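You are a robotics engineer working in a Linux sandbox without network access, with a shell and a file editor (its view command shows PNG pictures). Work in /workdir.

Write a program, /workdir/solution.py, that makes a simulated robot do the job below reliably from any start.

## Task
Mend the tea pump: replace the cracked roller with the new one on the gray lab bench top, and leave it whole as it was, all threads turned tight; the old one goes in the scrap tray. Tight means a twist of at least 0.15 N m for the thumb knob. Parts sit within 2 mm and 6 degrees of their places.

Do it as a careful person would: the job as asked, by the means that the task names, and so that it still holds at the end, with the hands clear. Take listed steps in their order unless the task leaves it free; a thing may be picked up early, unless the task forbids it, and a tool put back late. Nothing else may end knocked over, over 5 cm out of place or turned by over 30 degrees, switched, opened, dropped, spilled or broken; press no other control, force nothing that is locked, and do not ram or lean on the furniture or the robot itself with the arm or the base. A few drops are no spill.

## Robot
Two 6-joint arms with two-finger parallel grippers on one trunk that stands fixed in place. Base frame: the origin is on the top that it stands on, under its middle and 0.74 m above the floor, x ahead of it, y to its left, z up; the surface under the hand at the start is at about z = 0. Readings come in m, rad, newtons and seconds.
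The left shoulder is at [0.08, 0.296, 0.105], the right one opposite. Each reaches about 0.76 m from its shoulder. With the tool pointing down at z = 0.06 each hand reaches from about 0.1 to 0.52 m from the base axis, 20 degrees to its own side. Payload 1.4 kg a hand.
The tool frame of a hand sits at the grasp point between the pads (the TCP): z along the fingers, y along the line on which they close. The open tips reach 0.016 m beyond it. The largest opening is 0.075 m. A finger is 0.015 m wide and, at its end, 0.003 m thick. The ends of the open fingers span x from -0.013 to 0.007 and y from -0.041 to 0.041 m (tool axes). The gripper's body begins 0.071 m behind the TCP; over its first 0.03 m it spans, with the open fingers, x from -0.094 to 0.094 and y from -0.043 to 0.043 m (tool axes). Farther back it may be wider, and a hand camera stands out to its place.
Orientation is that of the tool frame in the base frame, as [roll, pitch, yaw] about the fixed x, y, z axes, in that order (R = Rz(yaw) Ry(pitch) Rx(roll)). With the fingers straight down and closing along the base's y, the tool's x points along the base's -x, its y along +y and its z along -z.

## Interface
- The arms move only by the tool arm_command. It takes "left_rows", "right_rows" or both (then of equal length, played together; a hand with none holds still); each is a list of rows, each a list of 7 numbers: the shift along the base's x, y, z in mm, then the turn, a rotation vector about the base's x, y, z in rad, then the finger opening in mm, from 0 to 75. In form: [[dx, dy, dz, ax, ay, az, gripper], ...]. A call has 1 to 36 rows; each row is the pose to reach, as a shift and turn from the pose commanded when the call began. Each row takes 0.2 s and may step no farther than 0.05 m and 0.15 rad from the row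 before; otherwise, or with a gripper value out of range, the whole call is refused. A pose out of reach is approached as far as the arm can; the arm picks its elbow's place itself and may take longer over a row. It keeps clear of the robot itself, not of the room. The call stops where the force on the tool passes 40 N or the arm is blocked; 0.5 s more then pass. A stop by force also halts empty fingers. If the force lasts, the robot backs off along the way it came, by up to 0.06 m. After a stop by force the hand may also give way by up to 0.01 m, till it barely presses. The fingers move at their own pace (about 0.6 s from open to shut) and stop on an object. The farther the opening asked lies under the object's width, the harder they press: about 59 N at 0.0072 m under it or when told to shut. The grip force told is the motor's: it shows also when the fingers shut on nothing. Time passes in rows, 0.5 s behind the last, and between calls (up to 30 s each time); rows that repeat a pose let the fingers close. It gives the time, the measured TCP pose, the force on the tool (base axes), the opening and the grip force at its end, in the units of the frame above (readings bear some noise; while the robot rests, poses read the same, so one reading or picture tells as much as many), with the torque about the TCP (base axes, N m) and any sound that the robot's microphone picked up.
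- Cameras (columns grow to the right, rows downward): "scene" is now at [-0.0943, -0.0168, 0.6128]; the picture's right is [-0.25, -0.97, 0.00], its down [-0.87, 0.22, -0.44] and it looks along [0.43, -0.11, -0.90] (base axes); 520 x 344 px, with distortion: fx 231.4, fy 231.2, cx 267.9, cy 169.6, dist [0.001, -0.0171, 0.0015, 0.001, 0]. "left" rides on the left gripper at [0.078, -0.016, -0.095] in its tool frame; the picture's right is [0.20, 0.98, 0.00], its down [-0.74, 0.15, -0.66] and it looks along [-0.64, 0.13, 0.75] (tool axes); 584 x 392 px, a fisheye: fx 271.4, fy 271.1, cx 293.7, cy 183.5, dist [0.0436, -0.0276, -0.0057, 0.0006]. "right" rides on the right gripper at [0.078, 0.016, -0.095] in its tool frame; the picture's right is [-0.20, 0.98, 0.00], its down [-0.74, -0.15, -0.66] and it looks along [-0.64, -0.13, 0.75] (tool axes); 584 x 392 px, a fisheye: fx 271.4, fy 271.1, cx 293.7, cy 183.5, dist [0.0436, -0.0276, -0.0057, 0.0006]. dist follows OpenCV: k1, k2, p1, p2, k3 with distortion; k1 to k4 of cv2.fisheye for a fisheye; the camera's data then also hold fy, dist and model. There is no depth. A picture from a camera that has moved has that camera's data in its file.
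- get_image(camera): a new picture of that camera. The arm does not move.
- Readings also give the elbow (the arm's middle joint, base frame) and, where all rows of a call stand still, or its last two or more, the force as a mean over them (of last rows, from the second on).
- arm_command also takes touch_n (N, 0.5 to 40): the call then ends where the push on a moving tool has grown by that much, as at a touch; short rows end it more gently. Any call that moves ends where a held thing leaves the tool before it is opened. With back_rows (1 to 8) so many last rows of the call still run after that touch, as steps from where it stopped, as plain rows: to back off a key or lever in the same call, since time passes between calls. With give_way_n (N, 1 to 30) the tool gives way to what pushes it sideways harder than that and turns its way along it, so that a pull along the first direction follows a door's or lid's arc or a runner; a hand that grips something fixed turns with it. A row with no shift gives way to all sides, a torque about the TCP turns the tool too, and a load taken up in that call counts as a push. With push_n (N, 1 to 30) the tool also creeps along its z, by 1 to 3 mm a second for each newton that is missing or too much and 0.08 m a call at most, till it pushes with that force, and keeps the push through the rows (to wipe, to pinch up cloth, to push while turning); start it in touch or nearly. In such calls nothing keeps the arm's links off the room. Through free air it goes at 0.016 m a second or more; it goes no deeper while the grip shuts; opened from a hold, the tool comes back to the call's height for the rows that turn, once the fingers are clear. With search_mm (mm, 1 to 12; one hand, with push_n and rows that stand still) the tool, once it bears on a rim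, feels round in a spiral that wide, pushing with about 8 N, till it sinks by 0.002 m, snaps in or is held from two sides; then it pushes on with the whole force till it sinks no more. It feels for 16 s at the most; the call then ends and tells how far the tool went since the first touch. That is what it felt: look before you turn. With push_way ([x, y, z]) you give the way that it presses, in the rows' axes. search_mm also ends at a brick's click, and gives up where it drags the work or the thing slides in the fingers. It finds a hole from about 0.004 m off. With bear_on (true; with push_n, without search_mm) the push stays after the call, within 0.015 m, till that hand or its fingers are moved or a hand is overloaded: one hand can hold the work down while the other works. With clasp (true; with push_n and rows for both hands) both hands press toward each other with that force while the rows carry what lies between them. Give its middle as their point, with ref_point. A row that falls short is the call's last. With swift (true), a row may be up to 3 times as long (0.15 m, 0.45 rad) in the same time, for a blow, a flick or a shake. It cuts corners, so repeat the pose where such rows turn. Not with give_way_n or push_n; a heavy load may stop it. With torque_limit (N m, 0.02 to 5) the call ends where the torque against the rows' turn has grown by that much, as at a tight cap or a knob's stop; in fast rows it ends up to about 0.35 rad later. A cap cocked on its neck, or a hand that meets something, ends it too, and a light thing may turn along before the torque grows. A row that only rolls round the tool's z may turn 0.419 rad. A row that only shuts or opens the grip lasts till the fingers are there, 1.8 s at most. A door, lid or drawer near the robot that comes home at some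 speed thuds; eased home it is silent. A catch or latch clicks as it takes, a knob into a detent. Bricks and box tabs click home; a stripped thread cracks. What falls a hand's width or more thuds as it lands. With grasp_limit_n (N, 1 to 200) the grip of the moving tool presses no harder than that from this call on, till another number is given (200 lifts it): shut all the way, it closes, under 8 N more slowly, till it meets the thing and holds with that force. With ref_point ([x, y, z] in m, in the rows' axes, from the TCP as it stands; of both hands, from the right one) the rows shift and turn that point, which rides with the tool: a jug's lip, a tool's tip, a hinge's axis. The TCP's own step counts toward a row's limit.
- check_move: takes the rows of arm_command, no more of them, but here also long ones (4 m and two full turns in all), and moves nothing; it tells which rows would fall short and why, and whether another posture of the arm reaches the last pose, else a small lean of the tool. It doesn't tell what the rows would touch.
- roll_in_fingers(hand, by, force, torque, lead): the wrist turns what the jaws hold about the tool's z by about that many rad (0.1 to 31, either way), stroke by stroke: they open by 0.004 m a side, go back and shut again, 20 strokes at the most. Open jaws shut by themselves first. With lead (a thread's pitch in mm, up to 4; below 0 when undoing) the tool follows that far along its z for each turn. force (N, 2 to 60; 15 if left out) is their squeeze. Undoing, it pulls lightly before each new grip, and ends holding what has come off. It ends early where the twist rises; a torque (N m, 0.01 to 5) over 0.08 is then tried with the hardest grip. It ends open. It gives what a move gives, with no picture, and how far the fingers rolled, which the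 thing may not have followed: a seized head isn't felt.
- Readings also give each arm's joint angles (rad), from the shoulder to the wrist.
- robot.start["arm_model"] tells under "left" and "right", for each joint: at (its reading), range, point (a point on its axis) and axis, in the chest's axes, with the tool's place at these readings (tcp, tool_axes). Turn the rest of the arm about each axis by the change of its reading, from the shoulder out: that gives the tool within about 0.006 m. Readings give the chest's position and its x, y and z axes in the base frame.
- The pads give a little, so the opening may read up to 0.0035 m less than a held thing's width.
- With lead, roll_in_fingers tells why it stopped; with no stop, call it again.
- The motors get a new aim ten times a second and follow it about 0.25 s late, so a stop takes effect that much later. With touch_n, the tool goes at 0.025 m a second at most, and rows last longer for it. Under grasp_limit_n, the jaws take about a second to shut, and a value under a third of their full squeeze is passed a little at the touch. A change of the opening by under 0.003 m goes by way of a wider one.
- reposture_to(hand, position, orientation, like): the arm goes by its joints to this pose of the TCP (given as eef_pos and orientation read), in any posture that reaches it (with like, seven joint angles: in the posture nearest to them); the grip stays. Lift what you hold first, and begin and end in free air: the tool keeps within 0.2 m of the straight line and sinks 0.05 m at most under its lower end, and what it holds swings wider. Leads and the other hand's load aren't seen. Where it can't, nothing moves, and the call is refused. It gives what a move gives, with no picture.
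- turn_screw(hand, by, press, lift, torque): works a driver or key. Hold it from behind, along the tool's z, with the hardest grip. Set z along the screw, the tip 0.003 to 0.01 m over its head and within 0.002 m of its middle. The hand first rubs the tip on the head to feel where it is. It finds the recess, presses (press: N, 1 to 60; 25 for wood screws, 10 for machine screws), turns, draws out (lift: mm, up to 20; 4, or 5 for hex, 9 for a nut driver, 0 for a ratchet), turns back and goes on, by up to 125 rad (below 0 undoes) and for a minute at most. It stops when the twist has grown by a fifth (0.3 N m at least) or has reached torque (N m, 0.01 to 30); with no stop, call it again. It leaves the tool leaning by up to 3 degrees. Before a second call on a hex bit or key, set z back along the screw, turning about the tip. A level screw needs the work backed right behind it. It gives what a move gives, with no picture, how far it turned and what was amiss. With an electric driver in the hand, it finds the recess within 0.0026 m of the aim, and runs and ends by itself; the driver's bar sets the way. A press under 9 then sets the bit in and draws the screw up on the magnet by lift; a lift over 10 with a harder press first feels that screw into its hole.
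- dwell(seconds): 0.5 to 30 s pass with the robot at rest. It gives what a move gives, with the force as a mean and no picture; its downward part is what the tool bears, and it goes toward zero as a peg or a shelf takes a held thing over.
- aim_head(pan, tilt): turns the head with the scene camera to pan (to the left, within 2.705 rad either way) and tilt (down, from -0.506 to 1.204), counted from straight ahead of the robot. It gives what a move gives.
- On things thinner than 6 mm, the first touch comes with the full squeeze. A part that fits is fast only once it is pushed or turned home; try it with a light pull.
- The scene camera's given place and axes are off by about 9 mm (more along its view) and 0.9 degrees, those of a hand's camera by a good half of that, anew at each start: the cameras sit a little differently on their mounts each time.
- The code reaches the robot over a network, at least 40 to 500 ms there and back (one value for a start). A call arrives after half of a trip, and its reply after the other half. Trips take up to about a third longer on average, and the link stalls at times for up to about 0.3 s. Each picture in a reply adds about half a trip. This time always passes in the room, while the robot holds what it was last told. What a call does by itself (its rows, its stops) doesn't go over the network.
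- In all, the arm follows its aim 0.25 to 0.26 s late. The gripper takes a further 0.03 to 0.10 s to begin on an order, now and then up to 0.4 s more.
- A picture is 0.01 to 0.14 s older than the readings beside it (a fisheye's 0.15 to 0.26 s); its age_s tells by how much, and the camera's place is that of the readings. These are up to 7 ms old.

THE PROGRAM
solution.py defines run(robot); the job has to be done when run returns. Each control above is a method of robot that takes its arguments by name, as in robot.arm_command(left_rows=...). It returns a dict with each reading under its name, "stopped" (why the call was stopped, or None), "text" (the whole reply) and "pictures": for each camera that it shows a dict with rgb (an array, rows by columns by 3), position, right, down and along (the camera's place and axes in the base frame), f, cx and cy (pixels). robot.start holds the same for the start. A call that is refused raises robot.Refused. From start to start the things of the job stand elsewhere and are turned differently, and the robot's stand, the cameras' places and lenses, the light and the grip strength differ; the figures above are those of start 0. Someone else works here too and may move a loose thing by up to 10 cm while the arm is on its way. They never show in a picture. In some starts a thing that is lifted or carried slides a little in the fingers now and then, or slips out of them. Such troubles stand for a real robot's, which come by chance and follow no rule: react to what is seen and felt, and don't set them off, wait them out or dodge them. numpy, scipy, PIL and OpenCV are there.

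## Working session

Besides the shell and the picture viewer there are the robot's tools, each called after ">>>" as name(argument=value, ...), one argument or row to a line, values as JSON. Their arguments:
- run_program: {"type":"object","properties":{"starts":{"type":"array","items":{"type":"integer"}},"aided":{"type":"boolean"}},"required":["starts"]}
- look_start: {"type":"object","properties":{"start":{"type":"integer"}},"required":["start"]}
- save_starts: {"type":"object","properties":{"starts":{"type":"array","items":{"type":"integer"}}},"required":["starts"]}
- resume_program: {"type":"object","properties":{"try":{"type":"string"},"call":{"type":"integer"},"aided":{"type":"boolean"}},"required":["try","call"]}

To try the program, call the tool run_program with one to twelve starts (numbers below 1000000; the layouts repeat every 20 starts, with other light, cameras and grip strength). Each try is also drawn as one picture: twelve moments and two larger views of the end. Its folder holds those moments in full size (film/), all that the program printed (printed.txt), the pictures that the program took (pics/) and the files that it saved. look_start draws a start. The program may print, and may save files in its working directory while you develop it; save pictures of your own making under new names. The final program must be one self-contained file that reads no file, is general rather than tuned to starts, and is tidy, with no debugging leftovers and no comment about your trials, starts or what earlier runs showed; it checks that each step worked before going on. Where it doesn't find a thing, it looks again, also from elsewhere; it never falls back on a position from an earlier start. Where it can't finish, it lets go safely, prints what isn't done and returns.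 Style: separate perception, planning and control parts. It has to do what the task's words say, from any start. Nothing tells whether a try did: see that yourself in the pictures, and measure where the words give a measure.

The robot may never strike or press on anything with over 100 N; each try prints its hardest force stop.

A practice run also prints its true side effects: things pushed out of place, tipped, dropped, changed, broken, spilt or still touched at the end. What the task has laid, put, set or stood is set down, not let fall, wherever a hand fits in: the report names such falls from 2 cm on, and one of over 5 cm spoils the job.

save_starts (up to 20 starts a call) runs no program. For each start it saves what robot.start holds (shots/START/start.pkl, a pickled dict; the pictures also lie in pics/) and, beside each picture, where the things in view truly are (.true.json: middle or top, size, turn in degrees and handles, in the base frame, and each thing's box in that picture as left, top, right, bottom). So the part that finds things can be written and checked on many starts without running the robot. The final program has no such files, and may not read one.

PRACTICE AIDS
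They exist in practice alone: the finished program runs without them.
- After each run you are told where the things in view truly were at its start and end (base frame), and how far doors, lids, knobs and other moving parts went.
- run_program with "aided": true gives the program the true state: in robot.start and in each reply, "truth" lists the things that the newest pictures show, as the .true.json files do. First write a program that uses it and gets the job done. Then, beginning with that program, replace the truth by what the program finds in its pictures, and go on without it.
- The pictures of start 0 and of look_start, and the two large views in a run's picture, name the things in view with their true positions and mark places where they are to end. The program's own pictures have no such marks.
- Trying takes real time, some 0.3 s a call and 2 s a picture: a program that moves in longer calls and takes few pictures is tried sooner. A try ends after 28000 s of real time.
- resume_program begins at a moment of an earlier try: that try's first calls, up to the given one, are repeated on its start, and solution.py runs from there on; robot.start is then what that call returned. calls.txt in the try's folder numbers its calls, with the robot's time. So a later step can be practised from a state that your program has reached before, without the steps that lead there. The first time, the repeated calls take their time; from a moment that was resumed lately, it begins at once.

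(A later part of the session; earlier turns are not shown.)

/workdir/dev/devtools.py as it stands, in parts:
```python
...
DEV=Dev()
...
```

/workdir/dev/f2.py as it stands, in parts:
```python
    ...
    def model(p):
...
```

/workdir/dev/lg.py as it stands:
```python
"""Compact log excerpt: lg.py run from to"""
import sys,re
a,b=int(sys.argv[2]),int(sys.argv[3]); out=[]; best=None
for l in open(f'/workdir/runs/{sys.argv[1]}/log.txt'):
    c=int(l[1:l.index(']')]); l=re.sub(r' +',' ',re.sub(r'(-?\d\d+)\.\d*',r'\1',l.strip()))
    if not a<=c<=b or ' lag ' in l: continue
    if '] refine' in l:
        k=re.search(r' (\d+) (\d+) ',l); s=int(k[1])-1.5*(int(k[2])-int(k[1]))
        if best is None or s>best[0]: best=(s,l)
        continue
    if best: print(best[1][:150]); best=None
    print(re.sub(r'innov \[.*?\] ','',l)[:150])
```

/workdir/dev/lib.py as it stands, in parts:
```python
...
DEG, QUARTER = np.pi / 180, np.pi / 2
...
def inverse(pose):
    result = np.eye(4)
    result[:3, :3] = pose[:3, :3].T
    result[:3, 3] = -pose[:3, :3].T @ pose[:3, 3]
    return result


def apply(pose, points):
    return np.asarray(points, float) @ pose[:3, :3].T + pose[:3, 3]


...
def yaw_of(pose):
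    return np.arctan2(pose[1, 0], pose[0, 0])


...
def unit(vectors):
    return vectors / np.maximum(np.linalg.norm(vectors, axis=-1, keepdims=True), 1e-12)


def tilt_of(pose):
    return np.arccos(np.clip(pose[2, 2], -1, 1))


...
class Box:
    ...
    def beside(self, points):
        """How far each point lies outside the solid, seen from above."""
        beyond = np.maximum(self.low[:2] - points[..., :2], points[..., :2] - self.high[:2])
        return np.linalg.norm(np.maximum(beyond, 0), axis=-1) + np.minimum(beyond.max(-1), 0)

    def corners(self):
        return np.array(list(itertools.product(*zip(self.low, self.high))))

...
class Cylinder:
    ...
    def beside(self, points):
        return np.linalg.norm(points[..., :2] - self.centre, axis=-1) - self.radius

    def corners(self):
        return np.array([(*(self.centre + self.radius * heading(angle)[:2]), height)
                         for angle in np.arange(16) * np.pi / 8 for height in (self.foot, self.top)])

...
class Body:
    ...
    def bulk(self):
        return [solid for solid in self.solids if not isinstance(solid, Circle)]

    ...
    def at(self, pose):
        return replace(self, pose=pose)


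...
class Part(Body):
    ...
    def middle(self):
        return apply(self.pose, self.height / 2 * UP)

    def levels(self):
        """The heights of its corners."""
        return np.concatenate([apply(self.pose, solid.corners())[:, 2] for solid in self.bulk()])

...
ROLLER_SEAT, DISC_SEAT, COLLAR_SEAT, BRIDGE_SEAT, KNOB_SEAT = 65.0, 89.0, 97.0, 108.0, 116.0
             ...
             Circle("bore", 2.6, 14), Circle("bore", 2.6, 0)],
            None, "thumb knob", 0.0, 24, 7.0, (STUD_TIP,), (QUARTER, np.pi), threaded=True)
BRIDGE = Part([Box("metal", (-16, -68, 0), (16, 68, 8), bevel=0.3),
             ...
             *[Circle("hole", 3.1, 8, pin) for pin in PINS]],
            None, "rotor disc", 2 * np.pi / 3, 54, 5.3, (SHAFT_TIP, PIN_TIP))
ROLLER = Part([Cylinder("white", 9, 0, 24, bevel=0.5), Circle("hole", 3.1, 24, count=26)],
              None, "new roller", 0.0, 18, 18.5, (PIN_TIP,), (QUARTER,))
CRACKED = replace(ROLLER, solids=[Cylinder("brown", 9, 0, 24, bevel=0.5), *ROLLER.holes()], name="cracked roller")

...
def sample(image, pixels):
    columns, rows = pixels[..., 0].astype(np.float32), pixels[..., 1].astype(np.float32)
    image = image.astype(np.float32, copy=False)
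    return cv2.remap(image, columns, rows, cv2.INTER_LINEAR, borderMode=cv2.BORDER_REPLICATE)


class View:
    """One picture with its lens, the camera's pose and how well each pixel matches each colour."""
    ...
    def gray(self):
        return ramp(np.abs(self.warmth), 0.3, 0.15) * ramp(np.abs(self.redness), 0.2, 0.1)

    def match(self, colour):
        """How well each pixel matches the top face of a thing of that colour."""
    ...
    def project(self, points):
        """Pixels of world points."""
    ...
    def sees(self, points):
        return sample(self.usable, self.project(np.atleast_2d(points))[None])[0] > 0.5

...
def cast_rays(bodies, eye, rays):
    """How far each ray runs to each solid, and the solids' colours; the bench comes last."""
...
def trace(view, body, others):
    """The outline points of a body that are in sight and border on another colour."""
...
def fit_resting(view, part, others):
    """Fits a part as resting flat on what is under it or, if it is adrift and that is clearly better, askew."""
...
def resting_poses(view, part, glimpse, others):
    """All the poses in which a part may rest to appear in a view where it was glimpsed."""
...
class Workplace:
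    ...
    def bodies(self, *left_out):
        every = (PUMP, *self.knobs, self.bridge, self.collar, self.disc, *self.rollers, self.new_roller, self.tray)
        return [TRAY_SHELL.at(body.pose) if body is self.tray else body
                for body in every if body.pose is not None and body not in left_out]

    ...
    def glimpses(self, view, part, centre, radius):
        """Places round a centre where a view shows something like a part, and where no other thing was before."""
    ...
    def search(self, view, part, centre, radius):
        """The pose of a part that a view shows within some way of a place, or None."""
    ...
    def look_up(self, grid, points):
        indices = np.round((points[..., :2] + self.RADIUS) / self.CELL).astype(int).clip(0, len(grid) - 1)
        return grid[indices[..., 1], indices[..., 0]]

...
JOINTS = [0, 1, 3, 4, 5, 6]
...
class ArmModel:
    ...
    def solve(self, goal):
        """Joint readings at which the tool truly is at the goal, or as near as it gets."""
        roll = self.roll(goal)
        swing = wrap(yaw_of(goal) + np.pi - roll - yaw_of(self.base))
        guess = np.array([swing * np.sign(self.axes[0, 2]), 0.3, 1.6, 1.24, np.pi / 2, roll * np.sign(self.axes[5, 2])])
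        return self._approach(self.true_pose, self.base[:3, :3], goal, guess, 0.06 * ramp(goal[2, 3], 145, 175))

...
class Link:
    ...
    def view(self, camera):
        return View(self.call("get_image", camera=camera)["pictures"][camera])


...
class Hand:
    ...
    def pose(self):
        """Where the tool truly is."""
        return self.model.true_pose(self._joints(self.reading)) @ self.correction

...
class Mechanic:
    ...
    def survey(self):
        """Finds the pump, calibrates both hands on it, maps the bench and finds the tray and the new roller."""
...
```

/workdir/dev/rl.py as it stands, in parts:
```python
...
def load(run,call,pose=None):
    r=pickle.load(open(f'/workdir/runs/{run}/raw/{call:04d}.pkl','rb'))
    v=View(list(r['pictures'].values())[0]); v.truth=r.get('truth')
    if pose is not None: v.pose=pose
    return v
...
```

View /tmp/a.png

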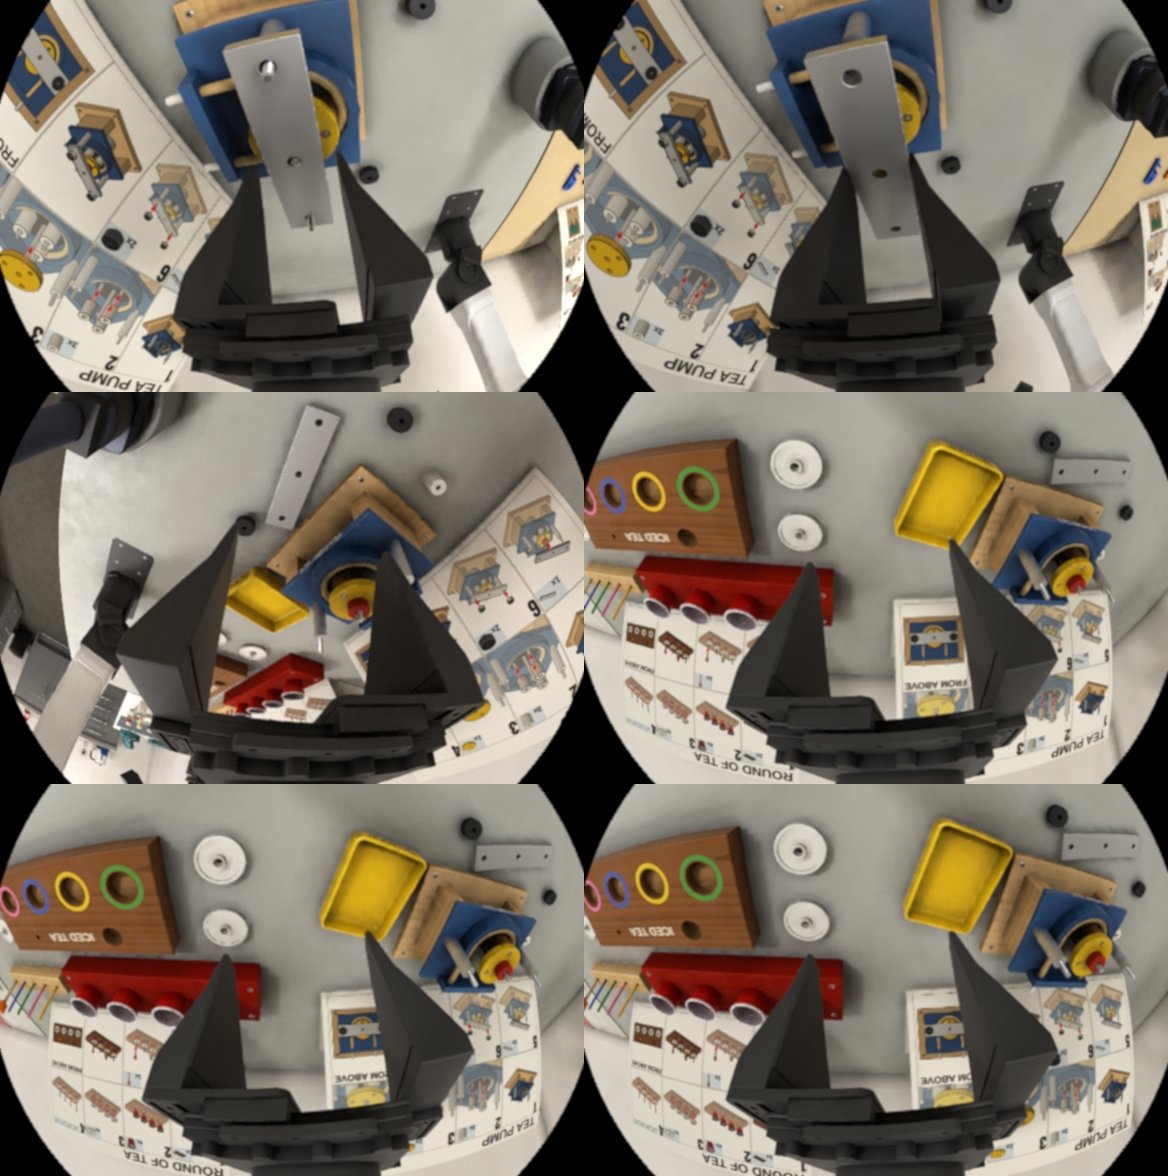

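```bash
cd /workdir/dev; cat > rp.py <<'E'
"""Replays saved pictures of an unlogged run with a state from a logged one."""
from lib import *
import pickle,sys,json,time
def picture(run,name):
    d=json.load(open(f'../runs/{run}/pics/{name}.json')); d['rgb']=cv2.imread(f'../runs/{run}/pics/{name}.png')[...,::-1]; return d
def look(m,run,name):
    side=name.split('_')[1]; d=picture(run,name); h=m.hands[side=='right']
    tool=View(d).pose@inverse(h.given_mount); j=np.zeros(7); j[JOINTS]=h.model.solve(h.model.base@tool)
    class R:
        Refused=KeyError
        def get_image(s,camera): return {'pictures':{side:d},f'{side}_joint angles':j,f'{side}_gripper_width':0.075}
    m.link.robot=R(); v=h.look(); h.aim=h.reading; h.resting=False; return h,v
if __name__=='__main__':
    m,P=pickle.load(open('../runs/032_start209/st/0089_remove.pkl','rb')); w=m.workplace; p=w.bridge; p.adrift=True
    h,v=look(m,'031_start209','145_left')
    for c in [(-100,38,50),(-100,90,50),(-120,0,50)]:
        DEV.quiet=True; g=w.glimpses(v,p,(*c[:2],0),180); print([x[:3,3] for x in g],DEV.scores)
        DEV.quiet=False; q=w.search(v,p,np.array(c),180); print(q[:3,3],yaw_of(q)/DEG,tilt_of(q)/DEG)
E
python rp.py | cut -c1-200 | tail -50; python lg.py 032_start209 95 107
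```

```text
[0] refine bridge 39 89 0.2 [ 158.09 -149.94    2.33] 60.92 30.25 
[0] refine bridge 41 94 0.0 [ 154.66 -149.88    1.  ] 60.44 25.52 
[ 160.27 -148.4     1.21] 60.061295257997166 40.3599300183529
[array([-102.,   38.,    0.]), array([-66.,  -8.,   0.]), array([-88., -56.,   0.]), array([-86., -36.,   0.]), array([-88., -76.,   0.])] [np.float64(0.9051539897918701), np.float64(0.506560683250427
[0] refine bridge 120 140 0.44 [-100.71   37.9     3.37] 17.66 0.04 
[0] refine bridge 120 140 0.44 [-100.7    37.88    3.33] 17.75 0.73 
[0] refine bridge 118 140 0.44 [-100.35   37.75    2.16] 17.51 7.65 
[0] refine bridge 117 140 0.47 [-100.31   37.75    2.07] 17.35 9.31 
[0] refine bridge 117 140 0.47 [-100.26   37.69    1.71] 17.27 7.99 
[0] refine bridge 107 140 0.33 [-100.93   37.73    5.07] 16.91 6.95 
[0] refine bridge 108 140 0.44 [-100.34   37.83    2.02] 18.06 18.98 
[0] refine bridge 110 140 0.5 [-100.41   38.15    1.51] 17.59 21.58 
[0] refine bridge 114 140 0.56 [-100.4    38.07    1.81] 17.47 19.19 
[0] refine bridge 55 70 0.0 [-62.92 -12.05   6.08] 39.68 52.29 
[0] refine bridge 35 58 0.38 [-55.88  -4.32   6.23] 35.37 40.39 
[0] refine bridge 44 104 0.3 [-80.99 -64.19  17.25] -174.38 14.79 
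[0] refine bridge 40 93 0.0 [-79.69 -61.08  13.85] 174.44 47.4 
[0] refine bridge 50 108 0.16 [-78.22 -57.94  10.42] -175.0 29.14 
[0] refine bridge 30 74 0.5 [-73.75 -60.87  14.84] -178.23 42.22 
[0] refine bridge 61 116 0.27 [-79.14 -30.41   2.58] -162.46 2.57 
[0] refine bridge 50 109 0.2 [-80.68 -43.46  16.13] 175.3 41.76 
[0] refine bridge 47 112 0.21 [-79.84 -42.16  15.83] -177.25 32.2 
[0] refine bridge 44 93 0.33 [-87.08 -78.96   8.99] 170.7 28.0 
[0] refine bridge 55 109 0.2 [ 188.93 -168.16    3.92] 58.97 25.62 
[0] refine bridge 62 104 0.0 [ 186.08 -166.97    1.34] 62.61 34.74 
[0] refine bridge 69 104 0.0 [ 181.78 -175.9     6.28] 28.33 64.01 
[0] refine bridge 63 99 0.0 [ 184.11 -172.11    2.09] 35.92 23.79 
[0] refine bridge 47 107 0.25 [188.89  45.18   1.55] 83.86 9.07 
[0] refine bridge 65 83 0.0 [192.98  23.77  16.8 ] 88.44 29.29 
[0] refine bridge 43 99 0.67 [188.38  43.41   0.02] 88.28 43.33 
[0] refine bridge 31 69 0.5 [184.08  15.2    5.67] 66.66 43.76 
[0] refine bridge 46 78 0.0 [185.66  16.6    5.56] 73.36 30.0 
[0] refine bridge 34 82 0.38 [154.23  39.99  -3.81] 95.19 5.93 
[0] refine bridge 58 92 0.0 [154.04  30.72  -1.11] 83.64 43.0 
[0] refine bridge 24 54 0.22 [149.46  23.96  -1.83] 78.58 19.1 
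[0] refine bridge 48 59 0.0 [155.07  21.57   4.23] 62.16 39.37 
[0] refine bridge 46 52 0.0 [128.6   37.74   6.56] 76.4 41.23 
[0] refine bridge 34 84 0.62 [125.08  46.83   3.24] 103.74 31.86 
[0] refine bridge 21 43 0.45 [122.28  29.04   5.12] 88.97 34.2 
[0] refine bridge 22 44 0.0 [125.25  35.61   2.91] 71.48 36.07 
[0] refine bridge 32 70 0.0 [58.36 56.67 66.26] 82.73 35.74 
[0] refine bridge 27 31 0.0 [53.69 52.46 61.53] 85.4 40.5 
[0] refine bridge 40 82 0.44 [56.1  52.76 66.74] 89.55 29.41 
[0] refine bridge 35 82 0.33 [54.41 49.85 67.94] 75.82 8.53 
[0] refine bridge 45 81 0.56 [52.41 50.55 63.97] 77.58 18.79 
[0] refine bridge 65 96 0.0 [ 160.75 -150.93    4.36] 61.92 39.11 
[0] refine bridge 95 97 0.0 [ 162.83 -148.06    4.26] 60.06 40.36 
[0] refine bridge 39 89 0.2 [ 158.09 -149.94    2.33] 60.92 30.25 
[0] refine bridge 41 94 0.0 [ 154.66 -149.88    1.  ] 60.44 25.52 
[ 160.27 -148.4     1.21] 60.061295257997166 40.3599300183529
[95] took bridge 31 [ 0.21 0. -0.55]
[97] look right 178 184 at [ -0.25 -0.85 148]
[97] hold 80 98 [-0.19 -1.31 0.42 -0.26 0.13 -0.06] [ -0.46 -0.82 131 -0.15 0.2 0.02] TRUE [ 0. -1. 135] -90 0
[98] TEXT check_move every row is in reach
[98] release [-112 63 0.34 -0.26 0.13 0. ] 4.66
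[100] look right 119 162 at [-111 66 68]
[100] wider 0.62 0.66 [ 0.2 -0.58 -0.68 0.44 -0.04 -0.01]
[100] hold 64 103 [ 0.21 -0.85 -0.09 0.12 0.01 -0.33] [-111 66 52 0.52 -0.09 -0.08] TRUE [-111 67 56] -90 0
[102] look right 69 136 at [-112 64 26]
[102] hold 84 103 [-0.01 -1.01 0.25 0.06 0.06 -0.22] [-112 64 9.87 -0.51 0.43 0.11] TRUE [-112 64 13] -90 1
[103] down 1.0 [-112 63 1.44] [0. 0.4 3.3]
[103] down 4.0 [-112 63 1.44] [0. 0.4 3.3]
[107] look right 79 152 at [-116 63 40]
[107] refine bridge 113 140 0.64 [-112 65 4.41] -0.18 0.02 TRUE [-112 65 4.] -90 0
[107] ===== taking off the bridge [] 337 cpu 2.4
[107] plan shaft collar ('right', 315, 0, (0, 0)) 4.95
```

```bash
cd /workdir/dev; du -sh ../runs; df -h /workdir | tail -1; ls ../runs | awk -F_ '{print $1}' | uniq -c | tr '\n' ' '; ls ../runs/025*/st/*mishap* | wc -l; ls ../runs/02[0-3]*/st/*mishap* | wc -l
cat > gh.py <<'E'
"""Collects candidate fits (real and ghost) with features."""
from lib import *
import lib,pickle,sys,time,glob,os,copy
DEV.quiet=True; cv2.setNumThreads(1)
NAMES={'new roller':'roller','bridge':'bearing bridge'}
def view_of(m,f):
    r=pickle.load(open(f,'rb')); side=list(r['pictures'])[0]
    if side=='scene': return None
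    class R:
        Refused=KeyError
        def get_image(s,camera): return r
    m.link.robot=R(); h=m.hands[side=='right']; h.load=None
    v=h.look(); return h,v,r
def cases():
    out=[]
    for run in sorted(glob.glob('../runs/024*')):
        pics=sorted(glob.glob(run+'/raw/0*.pkl')); n=lambda f:int(os.path.basename(f)[:4])
        s=glob.glob(run+'/st/*survey.pkl')[0]; c=[f for f in pics if n(f)<=n(s) and n(f)>5]
        k=int(run[-1]); out+=[(s,f,None) for f in c[k%3::3]]
        s=glob.glob(run+'/st/*inspect*.pkl')[0]; out+=[(s,[f for f in pics if n(f)<=n(s)][-1],None)]
    return out
def candidates(w,v,p,centre,radius):
    others,gl=w.bodies(p),w.glimpses(v,p,(*centre[:2],0),radius)
    if np.linalg.norm(centre[:2])<radius: gl+=w.glimpses(v,p,(0,0,DISC_SEAT),90)
    return [fit_resting(v,p.at(q),others) for g in gl for q in resting_poses(v,p,g,others)]
if __name__=='__main__':
    k=int(sys.argv[1]); res=[]
    for s,f,_ in cases()[k::2]:
        m,P=pickle.load(open(s,'rb')); w=m.workplace; x=view_of(m,f)
        if not x or x[0].pose()[2,3]<120: continue
        h,v,r=x; t=time.time()
        for nm in ('knobs[0]','bridge','collar','disc','new_roller','cracked_roller'):
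            p=eval('w.'+nm); p.adrift=True
            for F in candidates(w,v,p,np.array([0,0,0.]),250):
                if F.evidence>3: res.append((s,f,nm,F.pose,F.matched,F.traced,F.holes))
            p.adrift=False
        print(f,len(res),round(time.time()-t),flush=True); pickle.dump(res,open(f'/tmp/gh{k}.pkl','wb'))
E
(OMP_NUM_THREADS=1 python gh.py 0 > /tmp/gh0.txt 2>&1 &) ; OMP_NUM_THREADS=1 timeout 560 python gh.py 1 | tail -30
```

```text
9.9G	../runs
/dev/vda        252G   12G   70G  14% /
      1 002       1 003       1 004       1 005       1 006       1 007       1 008       1 009       3 010       2 011      12 012      12 013       4 014       1 015      12 016       4 017       1 018       1 019       8 020       1 021       1 022       1 023      12 024      12 025       1 026       1 027       1 028       1 029       1 030      12 031       2 032 62
41
../runs/024_start101/raw/0009.pkl 43 21
../runs/024_start101/raw/0020.pkl 67 29
../runs/024_start101/raw/0148.pkl 111 24
../runs/024_start102/raw/0016.pkl 147 33
../runs/024_start102/raw/0027.pkl 168 37
../runs/024_start103/raw/0007.pkl 232 28
../runs/024_start103/raw/0018.pkl 275 34
../runs/024_start103/raw/0164.pkl 322 42
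../runs/024_start104/raw/0014.pkl 343 19
../runs/024_start104/raw/0025.pkl 407 38
../runs/024_start105/raw/0011.pkl 458 33
../runs/024_start105/raw/0152.pkl 506 30
../runs/024_start107/raw/0009.pkl 560 30
../runs/024_start107/raw/0020.pkl 613 37
../runs/024_start107/raw/0152.pkl 691 37
../runs/024_start108/raw/0016.pkl 738 38
../runs/024_start108/raw/0028.pkl 768 25
```

```bash
cd /workdir/dev; cat > gh2.py <<'E'
from gh import *
def skin_share(view,part,others):
    eye=view.pose[:3,3]; c=apply(part.pose,part.solids[0].corners()); rng=np.random.default_rng(0)
    lo,hi=part.solids[0].corners().min(0),part.solids[0].corners().max(0)
    pts=lo+(hi-lo)*(0.1+0.8*rng.random((150,3))); pts=apply(part.pose,pts[part.solids[0].beside(pts)<-1])
    hits,_=cast_rays(others,eye,unit(pts-eye)); pts=pts[view.sees(pts)&(hits.min(0)>np.linalg.norm(pts-eye,axis=1))]
    if len(pts)<3: return 0,0,0
    px=view.project(pts)[None]; col=part.solids[0].colour
    m=sample(view.gray() if col in('white','metal') else view.match(col),px)[0]; l=sample(view.light,px)[0]
    return m.mean(), np.subtract(*np.percentile(l,(80,20))), len(pts)
rows=[]
for k in (0,1):
    res=pickle.load(open(f'/tmp/gh{k}.pkl','rb')); last=None
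    for s,f,nm,pose,ma,tr,ho in res:
        if last!=f: m,P=pickle.load(open(s,'rb')); w=m.workplace; h,v,r=view_of(m,f); last=f
        p=eval('w.'+nm); q=p.at(pose); d=np.linalg.norm(q.middle()-p.middle()) if p.pose is not None else 999
        rows.append((nm,d,ma,tr,ma-1.5*(tr-ma),ho,q.levels().min(),w.look_up(w.depth,q.middle())+p.solids[0].beside(np.zeros(3)),tilt_of(pose)/DEG,*skin_share(v,q,w.bodies(p)),*q.middle(),f[17:]))
pickle.dump(rows,open('/tmp/ghrows.pkl','wb'))
for nm in sorted({r[0] for r in rows}):
    R=[r for r in rows if r[0]==nm]; G=[r for r in R if r[1]>25 and r[4]>10]; T=[r for r in R if r[1]<4 and r[8]<10]
    print(nm,'ghosts',len(G),'views',len({r[-1] for r in G}),'true',len(T))
    for r in sorted(G,key=lambda r:-r[4])[:7]+T[:3]: print('   d%.0f %d/%d ev%.0f ho%.2f low%.0f dep%.0f tilt%.0f col%.2f rough%.2f n%d (%.0f %.0f %.0f) %s'%r[1:])
E
python gh2.py
```

```text
bridge ghosts 331 views 31 true 12
   d265 104/104 ev104 ho0.00 low-12 dep4 tilt39 col1.00 rough0.07 n150 (238 42 2) 105/raw/0028.pkl
   d233 103/104 ev102 ho0.00 low-24 dep-2 tilt55 col1.00 rough0.13 n150 (191 -63 -5) 104/raw/0009.pkl
   d215 103/104 ev102 ho0.00 low-18 dep8 tilt49 col1.00 rough0.07 n150 (165 -79 0) 106/raw/0007.pkl
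   d275 103/104 ev102 ho0.00 low-23 dep4 tilt42 col1.00 rough0.07 n150 (202 -143 -7) 104/raw/0014.pkl
   d266 102/104 ev99 ho0.00 low-11 dep2 tilt39 col1.00 rough0.07 n150 (238 42 2) 105/raw/0028.pkl
   d265 102/104 ev99 ho0.00 low-11 dep4 tilt39 col1.00 rough0.07 n150 (238 42 2) 105/raw/0028.pkl
   d208 102/104 ev99 ho0.00 low-20 dep0 tilt48 col1.00 rough0.08 n150 (168 -40 -4) 106/raw/0007.pkl
   d2 125/140 ev102 ho0.86 low-0 dep-16 tilt0 col1.00 rough0.05 n150 (-113 177 4) 100/raw/0154.pkl
   d0 77/83 ev68 ho1.00 low108 dep-16 tilt0 col1.00 rough0.19 n133 (0 -0 112) 101/raw/0014.pkl
   d3 77/83 ev68 ho0.92 low108 dep-16 tilt2 col1.00 rough0.17 n133 (-2 -2 114) 101/raw/0014.pkl
collar ghosts 0 views 0 true 6
   d0 65/65 ev65 ho1.00 low-0 dep-11 tilt0 col1.00 rough0.32 n137 (-32 129 5) 102/raw/0151.pkl
   d1 65/65 ev65 ho1.00 low-0 dep-11 tilt0 col1.00 rough0.32 n137 (-32 129 5) 102/raw/0151.pkl
   d1 50/50 ev50 ho1.00 low-0 dep-11 tilt0 col1.00 rough0.65 n126 (-113 -66 5) 106/raw/0155.pkl
cracked_roller ghosts 133 views 28 true 1
   d999 57/75 ev30 ho0.96 low-0 dep-9 tilt90 col0.18 rough0.62 n135 (145 -100 9) 100/raw/0007.pkl
   d999 41/49 ev29 ho0.00 low8 dep-9 tilt86 col0.97 rough0.38 n128 (-17 78 18) 102/raw/0011.pkl
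   d93 33/37 ev27 ho0.00 low13 dep-9 tilt90 col0.45 rough0.16 n112 (-48 69 22) 101/raw/0148.pkl
   d999 30/33 ev26 ho0.00 low12 dep-9 tilt90 col0.63 rough0.11 n105 (47 -72 21) 102/raw/0016.pkl
   d999 35/42 ev24 ho0.00 low13 dep-9 tilt90 col0.65 rough0.14 n135 (55 -75 22) 101/raw/0014.pkl
   d94 32/37 ev24 ho0.00 low12 dep-9 tilt90 col0.45 rough0.16 n112 (-48 69 21) 101/raw/0148.pkl
   d93 32/37 ev24 ho0.00 low13 dep-9 tilt90 col0.47 rough0.16 n117 (-48 69 22) 101/raw/0148.pkl
   d4 51/56 ev44 ho0.84 low68 dep-9 tilt4 col0.99 rough0.53 n87 (-20 1 81) 106/raw/0155.pkl
disc ghosts 38 views 10 true 31
   d179 46/59 ev26 ho0.52 low14 dep-27 tilt40 col1.00 rough0.65 n143 (-39 -165 35) 107/raw/0009.pkl
   d165 25/26 ev24 ho0.75 low-4 dep-27 tilt24 col1.00 rough0.28 n60 (-86 -114 10) 100/raw/0007.pkl
   d190 27/31 ev21 ho0.67 low2 dep-27 tilt16 col1.00 rough0.12 n72 (-9 -172 13) 105/raw/0028.pkl
   d165 22/24 ev19 ho0.60 low-8 dep-27 tilt28 col1.00 rough0.17 n33 (-84 -113 8) 100/raw/0007.pkl
   d182 47/66 ev18 ho0.57 low14 dep-27 tilt23 col0.98 rough0.74 n128 (-31 -167 28) 107/raw/0009.pkl
   d192 23/26 ev18 ho0.75 low-5 dep-27 tilt21 col0.97 rough0.13 n32 (-19 -171 8) 107/raw/0009.pkl
   d184 25/30 ev18 ho0.60 low12 dep-27 tilt30 col1.00 rough0.68 n131 (-37 -168 29) 107/raw/0009.pkl
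   d3 49/49 ev49 ho1.00 low91 dep-27 tilt1 col1.00 rough0.23 n31 (-1 0 96) 100/raw/0018.pkl
   d1 96/108 ev78 ho0.90 low-1 dep-27 tilt0 col1.00 rough0.03 n120 (45 -193 3) 100/raw/0154.pkl
   d1 96/108 ev78 ho0.93 low-1 dep-27 tilt1 col1.00 rough0.03 n121 (46 -193 3) 100/raw/0154.pkl
knobs[0] ghosts 15 views 6 true 44
   d135 24/28 ev18 ho0.00 low5 dep-12 tilt97 col1.00 rough0.02 n57 (69 104 17) 103/raw/0018.pkl
   d144 23/27 ev17 ho0.00 low-0 dep-12 tilt90 col1.00 rough0.01 n74 (75 108 12) 103/raw/0018.pkl
   d63 15/15 ev15 ho0.00 low68 dep-12 tilt91 col1.00 rough0.01 n12 (28 20 80) 105/raw/0028.pkl
   d58 15/15 ev15 ho0.00 low73 dep-12 tilt90 col1.00 rough0.02 n11 (25 20 85) 105/raw/0028.pkl
   d63 14/14 ev14 ho0.00 low67 dep-12 tilt92 col1.00 rough0.02 n6 (28 20 80) 105/raw/0028.pkl
   d67 18/21 ev14 ho0.00 low60 dep-12 tilt90 col1.00 rough0.01 n26 (40 73 72) 103/raw/0018.pkl
   d69 18/21 ev14 ho0.00 low60 dep-12 tilt90 col1.00 rough0.02 n23 (44 73 72) 103/raw/0018.pkl
   d1 53/68 ev30 ho0.00 low116 dep-12 tilt0 col1.00 rough0.36 n131 (1 56 123) 100/raw/0007.pkl
   d1 66/68 ev63 ho0.00 low116 dep-12 tilt0 col1.00 rough0.08 n134 (1 56 123) 100/raw/0018.pkl
   d2 51/54 ev46 ho0.00 low117 dep-12 tilt0 col1.00 rough0.45 n124 (-1 55 124) 101/raw/0014.pkl
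new_roller ghosts 105 views 26 true 16
   d291 31/32 ev30 ho0.00 low60 dep-9 tilt90 col0.02 rough0.09 n104 (-33 -40 69) 101/raw/0009.pkl
   d291 31/32 ev30 ho0.00 low60 dep-9 tilt90 col0.01 rough0.11 n114 (-33 -40 69) 101/raw/0009.pkl
   d293 26/27 ev24 ho0.00 low56 dep-9 tilt104 col0.01 rough0.12 n100 (-31 -42 67) 101/raw/0009.pkl
   d189 32/37 ev24 ho0.00 low12 dep-9 tilt90 col0.13 rough0.16 n112 (-48 69 21) 101/raw/0148.pkl
   d103 35/42 ev24 ho0.00 low60 dep-9 tilt90 col0.10 rough0.30 n22 (13 55 69) 105/raw/0152.pkl
   d243 45/59 ev24 ho0.00 low-1 dep-9 tilt90 col0.14 rough0.41 n135 (146 -59 8) 100/raw/0007.pkl
   d294 27/30 ev22 ho0.00 low56 dep-9 tilt103 col0.02 rough0.11 n99 (-31 -42 67) 101/raw/0009.pkl
   d0 35/35 ev35 ho1.00 low-0 dep-9 tilt0 col1.00 rough0.79 n33 (-8 129 12) 100/raw/0007.pkl
   d1 76/85 ev62 ho0.92 low-0 dep-9 tilt0 col1.00 rough0.46 n135 (-7 129 12) 100/raw/0018.pkl
   d0 71/85 ev50 ho0.65 low-0 dep-9 tilt0 col1.00 rough0.56 n135 (-7 129 12) 100/raw/0154.pkl
```

```bash
cd /workdir/dev; cat > gh3.py <<'E'
"""Candidates in the first look after each drop."""
from gh import *
import re
def drops():
    out=[]
    for s in sorted(glob.glob('../runs/02[0-5]*/st/*mishap.pkl')):
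        run=s.split('/st/')[0]; c=int(os.path.basename(s)[:4]); log=open(run+'/log.txt').read()
        k=re.search(r'\[%d\] MISHAP the (.*) left the fingers'%c,log)
        if not k: continue
        fs=[f for f in sorted(glob.glob(run+'/raw/0*.pkl')) if c<int(os.path.basename(f)[:4])<c+9]
        if fs: out.append((s,fs[0],k[1]))
    return out
def load(s):
    m,P=pickle.load(open(s,'rb')); w=m.workplace
    for b in (*w.knobs,w.bridge,w.collar,w.disc,w.new_roller,w.cracked_roller):
        ref={'thumb knob':KNOB,'bridge':BRIDGE,'shaft collar':COLLAR,'rotor disc':DISC,'new roller':ROLLER,'cracked roller':CRACKED}[b.name]; b.solids,b.tumbles=ref.solids,ref.tumbles
    return m,P
if __name__=='__main__':
    k=int(sys.argv[1]); res=[]; D=drops(); print(len(D))
    for s,f,name in D[k::2]:
        try:
            m,P=load(s); w=m.workplace; x=view_of(m,f)
            if not x: continue
            h,v,r=x; t=time.time()
            nm=[n for n in ('knobs[0]','knobs[1]','bridge','collar','disc','new_roller','cracked_roller') if eval('w.'+n).name==name and eval('w.'+n).adrift][0]
            p=eval('w.'+nm); n0=len(res)
            for F in candidates(w,v,p,p.pose[:3,3],180):
                if F.evidence>3: res.append((s,f,nm,F.pose,F.matched,F.traced,F.holes))
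            print(f[8:],nm,len(res)-n0,round(time.time()-t),flush=True); pickle.dump(res,open(f'/tmp/gd{k}.pkl','wb'))
        except Exception as e: print(f,repr(e))
E
pgrep -f gh.py; (OMP_NUM_THREADS=1 python gh3.py 0 > /tmp/gd0.txt 2>&1 &) ; OMP_NUM_THREADS=1 timeout 560 python gh3.py 1 | tail -30; sleep 20; tail -3 /tmp/gd0.txt
```

```text
8585
48
020_start11/raw/0191.pkl cracked_roller 6 10
020_start14/raw/0129.pkl collar 8 11
020_start14/raw/0287.pkl disc 41 31
020_start17/raw/0114.pkl knobs[1] 5 11
020_start17/raw/0189.pkl collar 6 20
020_start2/raw/0096.pkl knobs[1] 4 13
020_start4/raw/0195.pkl cracked_roller 30 11
020_start8/raw/0117.pkl bridge 9 5
020_start9/raw/0125.pkl collar 8 10
024_start106/raw/0283.pkl bridge 14 8
025_start113/raw/0056.pkl knobs[0] 3 8
025_start114/raw/0059.pkl knobs[0] 6 9
025_start114/raw/0159.pkl collar 12 9
025_start115/raw/0057.pkl knobs[0] 15 11
025_start115/raw/0197.pkl disc 10 7
025_start116/raw/0054.pkl knobs[0] 1 16
025_start117/raw/0269.pkl collar 3 7
025_start118/raw/0283.pkl bridge 1 5
025_start119/raw/0105.pkl bridge 10 6
025_start122/raw/0093.pkl knobs[1] 4 4
025_start122/raw/0194.pkl disc 14 5
025_start122/raw/0494.pkl knobs[0] 4 4
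025_start127/raw/0180.pkl disc 7 8
025_start131/raw/0244.pkl disc 17 9
025_start122/raw/0267.pkl new_roller 16 7
025_start127/raw/0109.pkl bridge 7 5
025_start131/raw/0057.pkl knobs[0] 3 5
```

```bash
cd /workdir/dev; pkill -f gh.py; cat > gh4.py <<'E'
from gh3 import *
def skin_share(view,part,others):
    eye=view.pose[:3,3]; rng=np.random.default_rng(0)
    lo,hi=part.solids[0].corners().min(0),part.solids[0].corners().max(0)
    pts=lo+(hi-lo)*(0.1+0.8*rng.random((150,3))); pts=apply(part.pose,pts[part.solids[0].beside(pts)<-1]); n=len(pts)
    inside=np.mean(np.min([np.min([np.maximum(s.beside(l),np.maximum(s.foot-l[:,2],l[:,2]-s.top)) for s in b.bulk()],axis=0) for b in others for l in [apply(inverse(b.pose),pts)]],axis=0)<-2)
    hits,_=cast_rays(others,eye,unit(pts-eye)); pts=pts[view.sees(pts)&(hits.min(0)>np.linalg.norm(pts-eye,axis=1))]
    if len(pts)<3: return 0,0,0,inside,0
    px=view.project(pts)[None]; col=part.solids[0].colour; img=view.gray() if col in('white','metal') else view.match(col)
    m=sample(img,px)[0]; e=trace(view,part,others); k=e.colours==col
    out=sample(view.match(col),(e.pixels+3.5*e.normals)[k][None]).mean() if k.any() else 1
    return m.mean(), out, len(pts)/n, inside, np.isin(e.colours,('hole','bore')).sum()
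rows=[]
for fn in ('gd0','gd1','gh0','gh1'):
    res=pickle.load(open(f'/tmp/{fn}.pkl','rb')); last=None
    for s,f,nm,pose,ma,tr,ho in res:
        if last!=f: m,P=load(s); w=m.workplace; h,v,r=view_of(m,f); last=f
        p=eval('w.'+nm); q=p.at(pose)
        d=min([np.linalg.norm(np.array(t['centre'])*1000-P-q.middle()) for t in r['truth'] if t['name']==NAMES.get(p.name,p.name) and 'centre' in t]+[999])
        if fn[1]=='h' and p.pose is not None: d=min(d,np.linalg.norm(q.middle()-p.middle()))
        rows.append((p.name,d,ma,tr,ma-1.5*(tr-ma),ho,q.levels().min(),w.look_up(w.depth,q.middle())+p.solids[0].beside(np.zeros(3)),tilt_of(pose)/DEG,*skin_share(v,q,w.bodies(p)),*q.middle(),fn[1]+f[10:11]+f[17:-4].replace('raw/','')))
pickle.dump(rows,open('/tmp/ghrows.pkl','wb'))
E
python gh4.py; cat > gh5.py <<'E'
import pickle
rows=pickle.load(open('/tmp/ghrows.pkl','rb'))
F='%-6.6s d%.0f %d/%d ev%.0f ho%.2f low%.0f dep%.0f tilt%.0f col%.2f out%.2f vis%.2f in%.2f nh%d (%.0f %.0f %.0f) %s'
if __name__=='__main__':
  for f in sorted({(r[0],r[-1]) for r in rows if r[-1][0]=='d'}):
    R=[r for r in rows if r[-1]==f[1]]; T=[r for r in R if r[1]<7]
    print(F%max(T or R,key=lambda r:r[4]),'' if T else 'GHOST')
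E
python gh5.py
```

```text
bridge d188 79/109 ev34 ho0.00 low-46 dep-8 tilt42 col1.00 out0.44 vis1.00 in0.00 nh5 (146 44 3) d011/0113 GHOST
bridge d4 118/127 ev104 ho0.75 low-9 dep-16 tilt10 col1.00 out0.00 vis1.00 in0.00 nh36 (33 208 1) d017/0157 
bridge d2 108/125 ev82 ho0.53 low-1 dep-16 tilt0 col1.00 out0.00 vis0.99 in0.00 nh36 (-143 136 3) d08/0117 
bridge d229 50/68 ev23 ho0.00 low-40 dep-16 tilt46 col0.86 out0.12 vis0.49 in0.08 nh0 (-58 -63 4) d4106/0283 GHOST
bridge d1 108/125 ev82 ho0.53 low-1 dep-16 tilt0 col1.00 out0.00 vis1.00 in0.00 nh36 (-94 -119 3) d5114/0123 
bridge d317 78/104 ev39 ho0.00 low-49 dep-12 tilt48 col1.00 out0.09 vis1.00 in0.00 nh0 (177 -28 6) d5115/0129 GHOST
bridge d1 104/116 ev86 ho0.61 low1 dep-16 tilt0 col1.00 out0.00 vis1.00 in0.00 nh31 (-17 128 5) d5117/0328 
bridge d236 40/56 ev16 ho0.33 low-34 dep-16 tilt28 col1.00 out0.05 vis0.69 in0.00 nh5 (33 138 2) d5118/0283 GHOST
bridge d210 103/104 ev102 ho0.00 low-19 dep0 tilt46 col1.00 out0.48 vis1.00 in0.00 nh0 (165 63 -2) d5119/0105 GHOST
bridge d266 70/79 ev56 ho0.00 low-25 dep14 tilt39 col0.97 out0.32 vis0.99 in0.00 nh0 (173 52 -11) d5127/0109 GHOST
cracke d0 30/31 ev28 ho0.00 low-0 dep-9 tilt90 col0.97 out0.00 vis0.59 in0.00 nh0 (-49 -171 9) d011/0191 
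cracke d1 80/85 ev72 ho0.88 low3 dep-9 tilt0 col0.91 out0.00 vis1.00 in0.00 nh26 (33 -150 15) d04/0195 
new ro d0 70/85 ev48 ho0.54 low0 dep-9 tilt0 col1.00 out0.00 vis1.00 in0.00 nh26 (-27 189 12) d014/0213 
new ro d1 67/85 ev40 ho0.62 low-0 dep-9 tilt0 col0.99 out0.02 vis1.00 in0.00 nh26 (-112 -81 12) d5115/0260 
new ro d93 44/58 ev23 ho0.96 low11 dep-9 tilt4 col0.09 out0.00 vis1.00 in0.00 nh26 (-51 62 23) d5122/0267 GHOST
rotor  d3 124/147 ev90 ho0.52 low-4 dep-27 tilt5 col1.00 out0.00 vis1.00 in0.00 nh48 (20 118 2) d014/0287 
rotor  d0 134/141 ev124 ho1.00 low89 dep-27 tilt1 col0.99 out0.00 vis0.84 in0.00 nh41 (-0 0 93) d017/0299 
rotor  d1 130/141 ev114 ho1.00 low89 dep-27 tilt0 col1.00 out0.00 vis0.83 in0.01 nh42 (-0 0 93) d04/0245 
rotor  d2 130/147 ev104 ho0.67 low-4 dep-27 tilt4 col1.00 out0.00 vis1.00 in0.00 nh48 (-154 -40 2) d09/0229 
rotor  d2 124/147 ev90 ho0.88 low-3 dep-27 tilt2 col1.00 out0.00 vis1.00 in0.00 nh48 (-54 119 2) d5114/0200 
rotor  d3 133/147 ev112 ho0.75 low-5 dep-27 tilt5 col1.00 out0.00 vis1.00 in0.00 nh48 (-95 -127 1) d5115/0197 
rotor  d2 122/140 ev95 ho0.62 low-3 dep-27 tilt3 col1.00 out0.00 vis1.00 in0.00 nh48 (-1 112 3) d5117/0148 
rotor  d4 126/147 ev94 ho0.88 low-4 dep-27 tilt1 col1.00 out0.00 vis1.00 in0.00 nh48 (180 -172 0) d5122/0194 
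rotor  d1 101/102 ev100 ho0.96 low66 dep-27 tilt40 col0.99 out0.00 vis1.00 in0.00 nh23 (26 34 87) d5127/0180 
rotor  d1 92/98 ev83 ho0.60 low61 dep-27 tilt46 col1.00 out0.00 vis0.92 in0.00 nh10 (30 3 83) d5131/0244 
shaft  d1 65/65 ev65 ho1.00 low-0 dep-11 tilt0 col1.00 out0.00 vis1.00 in0.00 nh12 (-91 -8 5) d014/0129 
shaft  d1 56/62 ev47 ho0.83 low97 dep-11 tilt0 col1.00 out0.00 vis1.00 in0.00 nh12 (-15 8 102) d017/0189 
shaft  d0 65/65 ev65 ho1.00 low-0 dep-11 tilt0 col1.00 out0.00 vis1.00 in0.00 nh12 (-14 143 5) d02/0156 
shaft  d1 65/65 ev65 ho1.00 low-0 dep-11 tilt0 col1.00 out0.00 vis1.00 in0.00 nh12 (-109 -76 5) d09/0125 
shaft  d1 62/65 ev58 ho0.75 low-0 dep-11 tilt0 col1.00 out0.00 vis1.00 in0.00 nh12 (-166 27 5) d5114/0159 
shaft  d0 55/65 ev40 ho0.75 low-1 dep-11 tilt0 col1.00 out0.00 vis1.00 in0.00 nh12 (-127 63 5) d5117/0269 
thumb  d0 67/68 ev66 ho0.00 low-0 dep-12 tilt0 col1.00 out0.16 vis1.00 in0.00 nh12 (-7 150 7) d011/0385 
thumb  d1 58/62 ev52 ho0.00 low120 dep-12 tilt1 col1.00 out0.11 vis1.00 in0.00 nh12 (1 56 127) d017/0060 
thumb  d0 67/68 ev66 ho0.00 low-0 dep-12 tilt0 col1.00 out0.07 vis1.00 in0.00 nh12 (-127 -0 7) d017/0114 
thumb  d2 57/68 ev40 ho0.00 low-0 dep-12 tilt0 col1.00 out0.08 vis1.00 in0.00 nh12 (-31 167 7) d02/0096 
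thumb  d0 67/68 ev66 ho0.00 low-0 dep-12 tilt0 col1.00 out0.10 vis1.00 in0.00 nh12 (49 144 7) d5112/0056 
thumb  d0 68/68 ev68 ho0.00 low-0 dep-12 tilt0 col1.00 out0.02 vis1.00 in0.00 nh12 (-1 160 7) d5113/0056 
thumb  d1 62/68 ev53 ho0.00 low60 dep-12 tilt0 col1.00 out0.01 vis1.00 in0.00 nh12 (-35 -62 67) d5113/0104 
thumb  d0 68/68 ev68 ho0.00 low-0 dep-12 tilt0 col1.00 out0.12 vis1.00 in0.00 nh12 (-103 96 7) d5114/0059 
thumb  d1 63/63 ev63 ho0.00 low0 dep-12 tilt0 col1.00 out0.38 vis1.00 in0.00 nh12 (-85 -88 7) d5115/0057 
thumb  d72 29/46 ev4 ho0.00 low117 dep-12 tilt101 col1.00 out0.29 vis1.00 in0.00 nh0 (12 15 130) d5116/0054 GHOST
thumb  d1 58/58 ev58 ho0.00 low-0 dep-12 tilt0 col1.00 out0.03 vis1.00 in0.00 nh12 (-89 8 7) d5118/0368 
thumb  d1 58/62 ev52 ho0.00 low115 dep-12 tilt180 col1.00 out0.02 vis1.00 in0.00 nh12 (-2 27 122) d5119/0322 
thumb  d1 68/68 ev68 ho0.00 low-0 dep-12 tilt0 col1.00 out0.01 vis1.00 in0.00 nh12 (-16 144 7) d5122/0093 
thumb  d1 68/68 ev68 ho0.00 low-0 dep-12 tilt0 col1.00 out0.23 vis1.00 in0.00 nh12 (22 116 7) d5122/0494 
thumb  d1 68/68 ev68 ho0.00 low-0 dep-12 tilt0 col1.00 out0.18 vis1.00 in0.00 nh12 (-34 127 7) d5131/0057 
```

```bash
cd /workdir/dev; python - <<'E'
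from gh5 import *
import numpy as np
def ok(r): return r[6]>-2.5 and r[9]>0.8 and (r[0] not in('bridge','rotor disc') or r[5]>0.3)
for nm in sorted({r[0] for r in rows}):
    G=[r for r in rows if r[0]==nm and r[1]>20 and r[4]>10]; K=[r for r in G if ok(r)]
    T=[r for r in rows if r[0]==nm and r[1]<3 and r[4]>25 and r[6]>-2.5]
    print(nm,len(G),'->',len(K),'views',len({r[-1] for r in K}),'| true',len(T),'kept',sum(map(ok,T)),'out max',np.sort([r[10] for r in T])[-3:].round(2),'col min',np.sort([r[9] for r in T])[:3].round(2))
    seen=set()
    for r in sorted(K,key=lambda r:-r[4]):
        if r[-1] not in seen and len(seen)<9: print('  ',F%r)
        seen.add(r[-1])
E
```

```text
bridge 442 -> 12 views 6 | true 14 kept 13 out max [0.01 0.05 0.06] col min [1. 1. 1.]
   bridge d71 47/57 ev32 ho0.50 low53 dep-16 tilt27 col1.00 out0.06 vis0.56 in0.08 nh10 (38 43 70) h4101/0014
   bridge d161 40/50 ev25 ho0.43 low3 dep-16 tilt13 col1.00 out0.14 vis0.70 in0.04 nh7 (9 134 23) h4105/0016
   bridge d69 32/37 ev24 ho0.50 low34 dep-16 tilt30 col1.00 out0.06 vis0.17 in0.13 nh2 (27 44 67) h4107/0014
   bridge d238 81/122 ev20 ho0.33 low-1 dep8 tilt8 col1.00 out0.17 vis1.00 in0.00 nh19 (174 -123 6) h4106/0007
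   bridge d61 31/42 ev14 ho0.50 low44 dep-16 tilt33 col0.89 out0.08 vis0.49 in0.29 nh12 (53 2 82) h4102/0011
   bridge d66 22/28 ev13 ho0.50 low47 dep-16 tilt19 col1.00 out0.19 vis0.37 in0.25 nh4 (23 -48 72) h4105/0028
cracked roller 135 -> 23 views 11 | true 3 kept 3 out max [0. 0. 0.] col min [0.91 0.96 0.97]
   cracke d98 41/49 ev29 ho0.00 low8 dep-9 tilt86 col0.97 out0.65 vis0.95 in0.00 nh0 (-17 78 18) h4102/0011
   cracke d110 35/42 ev24 ho0.00 low12 dep-9 tilt90 col0.95 out0.37 vis1.00 in0.00 nh0 (37 -76 21) h4110/0018
   cracke d200 44/59 ev22 ho0.00 low1 dep7 tilt90 col0.83 out0.21 vis1.00 in0.00 nh0 (167 23 10) h4100/0007
   cracke d93 23/25 ev20 ho0.00 low12 dep-9 tilt90 col0.87 out0.38 vis0.91 in0.00 nh0 (-15 75 21) h4105/0152
   cracke d230 43/59 ev19 ho0.00 low1 dep45 tilt90 col0.88 out0.30 vis1.00 in0.00 nh0 (167 117 10) h4100/0154
   cracke d108 31/40 ev18 ho0.00 low12 dep-9 tilt90 col0.93 out0.44 vis0.96 in0.00 nh1 (36 74 21) h4103/0164
   cracke d95 24/29 ev16 ho0.00 low11 dep-9 tilt96 col0.82 out0.31 vis0.50 in0.12 nh0 (9 71 21) h4104/0159
   cracke d98 15/15 ev15 ho0.00 low12 dep-9 tilt90 col0.81 out0.42 vis0.64 in0.01 nh0 (16 73 21) h4106/0007
   cracke d96 28/38 ev13 ho0.00 low12 dep-9 tilt90 col0.94 out0.47 vis0.93 in0.00 nh0 (8 74 21) h4108/0146
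new roller 130 -> 5 views 3 | true 20 kept 20 out max [0.32 0.34 0.34] col min [0.95 0.96 0.97]
   new ro d131 24/30 ev15 ho0.00 low-1 dep-9 tilt90 col0.96 out0.43 vis0.51 in0.00 nh0 (115 53 8) d5122/0267
   new ro d260 17/20 ev12 ho0.00 low-2 dep-9 tilt90 col0.98 out0.46 vis0.06 in0.00 nh0 (-28 -117 7) h4105/0028
   new ro d287 20/26 ev11 ho0.00 low-0 dep-9 tilt90 col1.00 out0.24 vis0.27 in0.00 nh0 (37 -185 9) h4103/0007
rotor disc 50 -> 26 views 9 | true 83 kept 80 out max [0.01 0.01 0.02] col min [0.65 0.74 0.95]
   rotor  d179 46/59 ev26 ho0.52 low14 dep-27 tilt40 col1.00 out0.00 vis0.99 in0.00 nh23 (-39 -165 35) h4107/0009
   rotor  d190 27/31 ev21 ho0.67 low2 dep-27 tilt16 col1.00 out0.00 vis0.50 in0.00 nh8 (-9 -172 13) h4105/0028
   rotor  d365 33/44 ev16 ho0.44 low11 dep-27 tilt28 col1.00 out0.00 vis0.86 in0.00 nh13 (-4 140 27) h4101/0148
   rotor  d283 25/31 ev16 ho0.67 low-1 dep-27 tilt26 col0.94 out0.00 vis0.36 in0.00 nh3 (-18 -161 14) d5114/0200
   rotor  d369 29/39 ev14 ho0.59 low21 dep-27 tilt24 col1.00 out0.00 vis1.00 in0.00 nh15 (133 -120 35) h4103/0164
   rotor  d160 30/41 ev14 ho0.47 low12 dep-27 tilt35 col1.00 out0.00 vis0.97 in0.00 nh16 (-15 -147 31) h4106/0007
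   rotor  d206 28/39 ev12 ho0.50 low16 dep-27 tilt35 col1.00 out0.00 vis0.98 in0.00 nh18 (-19 -157 34) h4105/0152
   rotor  d143 20/26 ev11 ho0.44 low4 dep-27 tilt37 col1.00 out0.00 vis0.83 in0.00 nh9 (-78 -98 23) h4100/0007
   rotor  d427 36/53 ev10 ho0.52 low29 dep-27 tilt23 col1.00 out0.00 vis0.57 in0.00 nh29 (-17 -171 43) h4106/0155
shaft collar 0 -> 0 views 0 | true 14 kept 14 out max [0. 0. 0.] col min [1. 1. 1.]
thumb knob 25 -> 23 views 8 | true 95 kept 95 out max [0.41 0.42 0.49] col min [0.94 0.94 1.  ]
   thumb  d135 24/28 ev18 ho0.00 low5 dep-12 tilt97 col1.00 out0.06 vis0.41 in0.00 nh0 (69 104 17) h4103/0018
   thumb  d63 15/15 ev15 ho0.00 low68 dep-12 tilt91 col1.00 out0.00 vis0.09 in0.01 nh0 (28 20 80) h4105/0028
   thumb  d20 25/32 ev14 ho0.00 low123 dep-12 tilt87 col1.00 out0.14 vis0.57 in0.00 nh5 (-5 41 136) h4111/0025
   thumb  d48 23/29 ev14 ho0.00 low14 dep-12 tilt80 col1.00 out0.07 vis0.70 in0.00 nh0 (-22 -83 26) d5113/0104
   thumb  d56 16/19 ev12 ho0.00 low74 dep-12 tilt90 col1.00 out0.10 vis0.25 in0.00 nh0 (32 30 86) h4100/0007
   thumb  d200 32/46 ev11 ho0.00 low-2 dep-12 tilt97 col1.00 out0.25 vis1.00 in0.00 nh0 (160 82 11) d017/0060
   thumb  d149 23/31 ev11 ho0.00 low1 dep-12 tilt90 col1.00 out0.16 vis0.79 in0.00 nh0 (73 125 12) h4105/0011
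   thumb  d177 17/21 ev11 ho0.00 low2 dep-12 tilt3 col1.00 out0.00 vis0.70 in0.00 nh12 (21 190 9) h4107/0020
```

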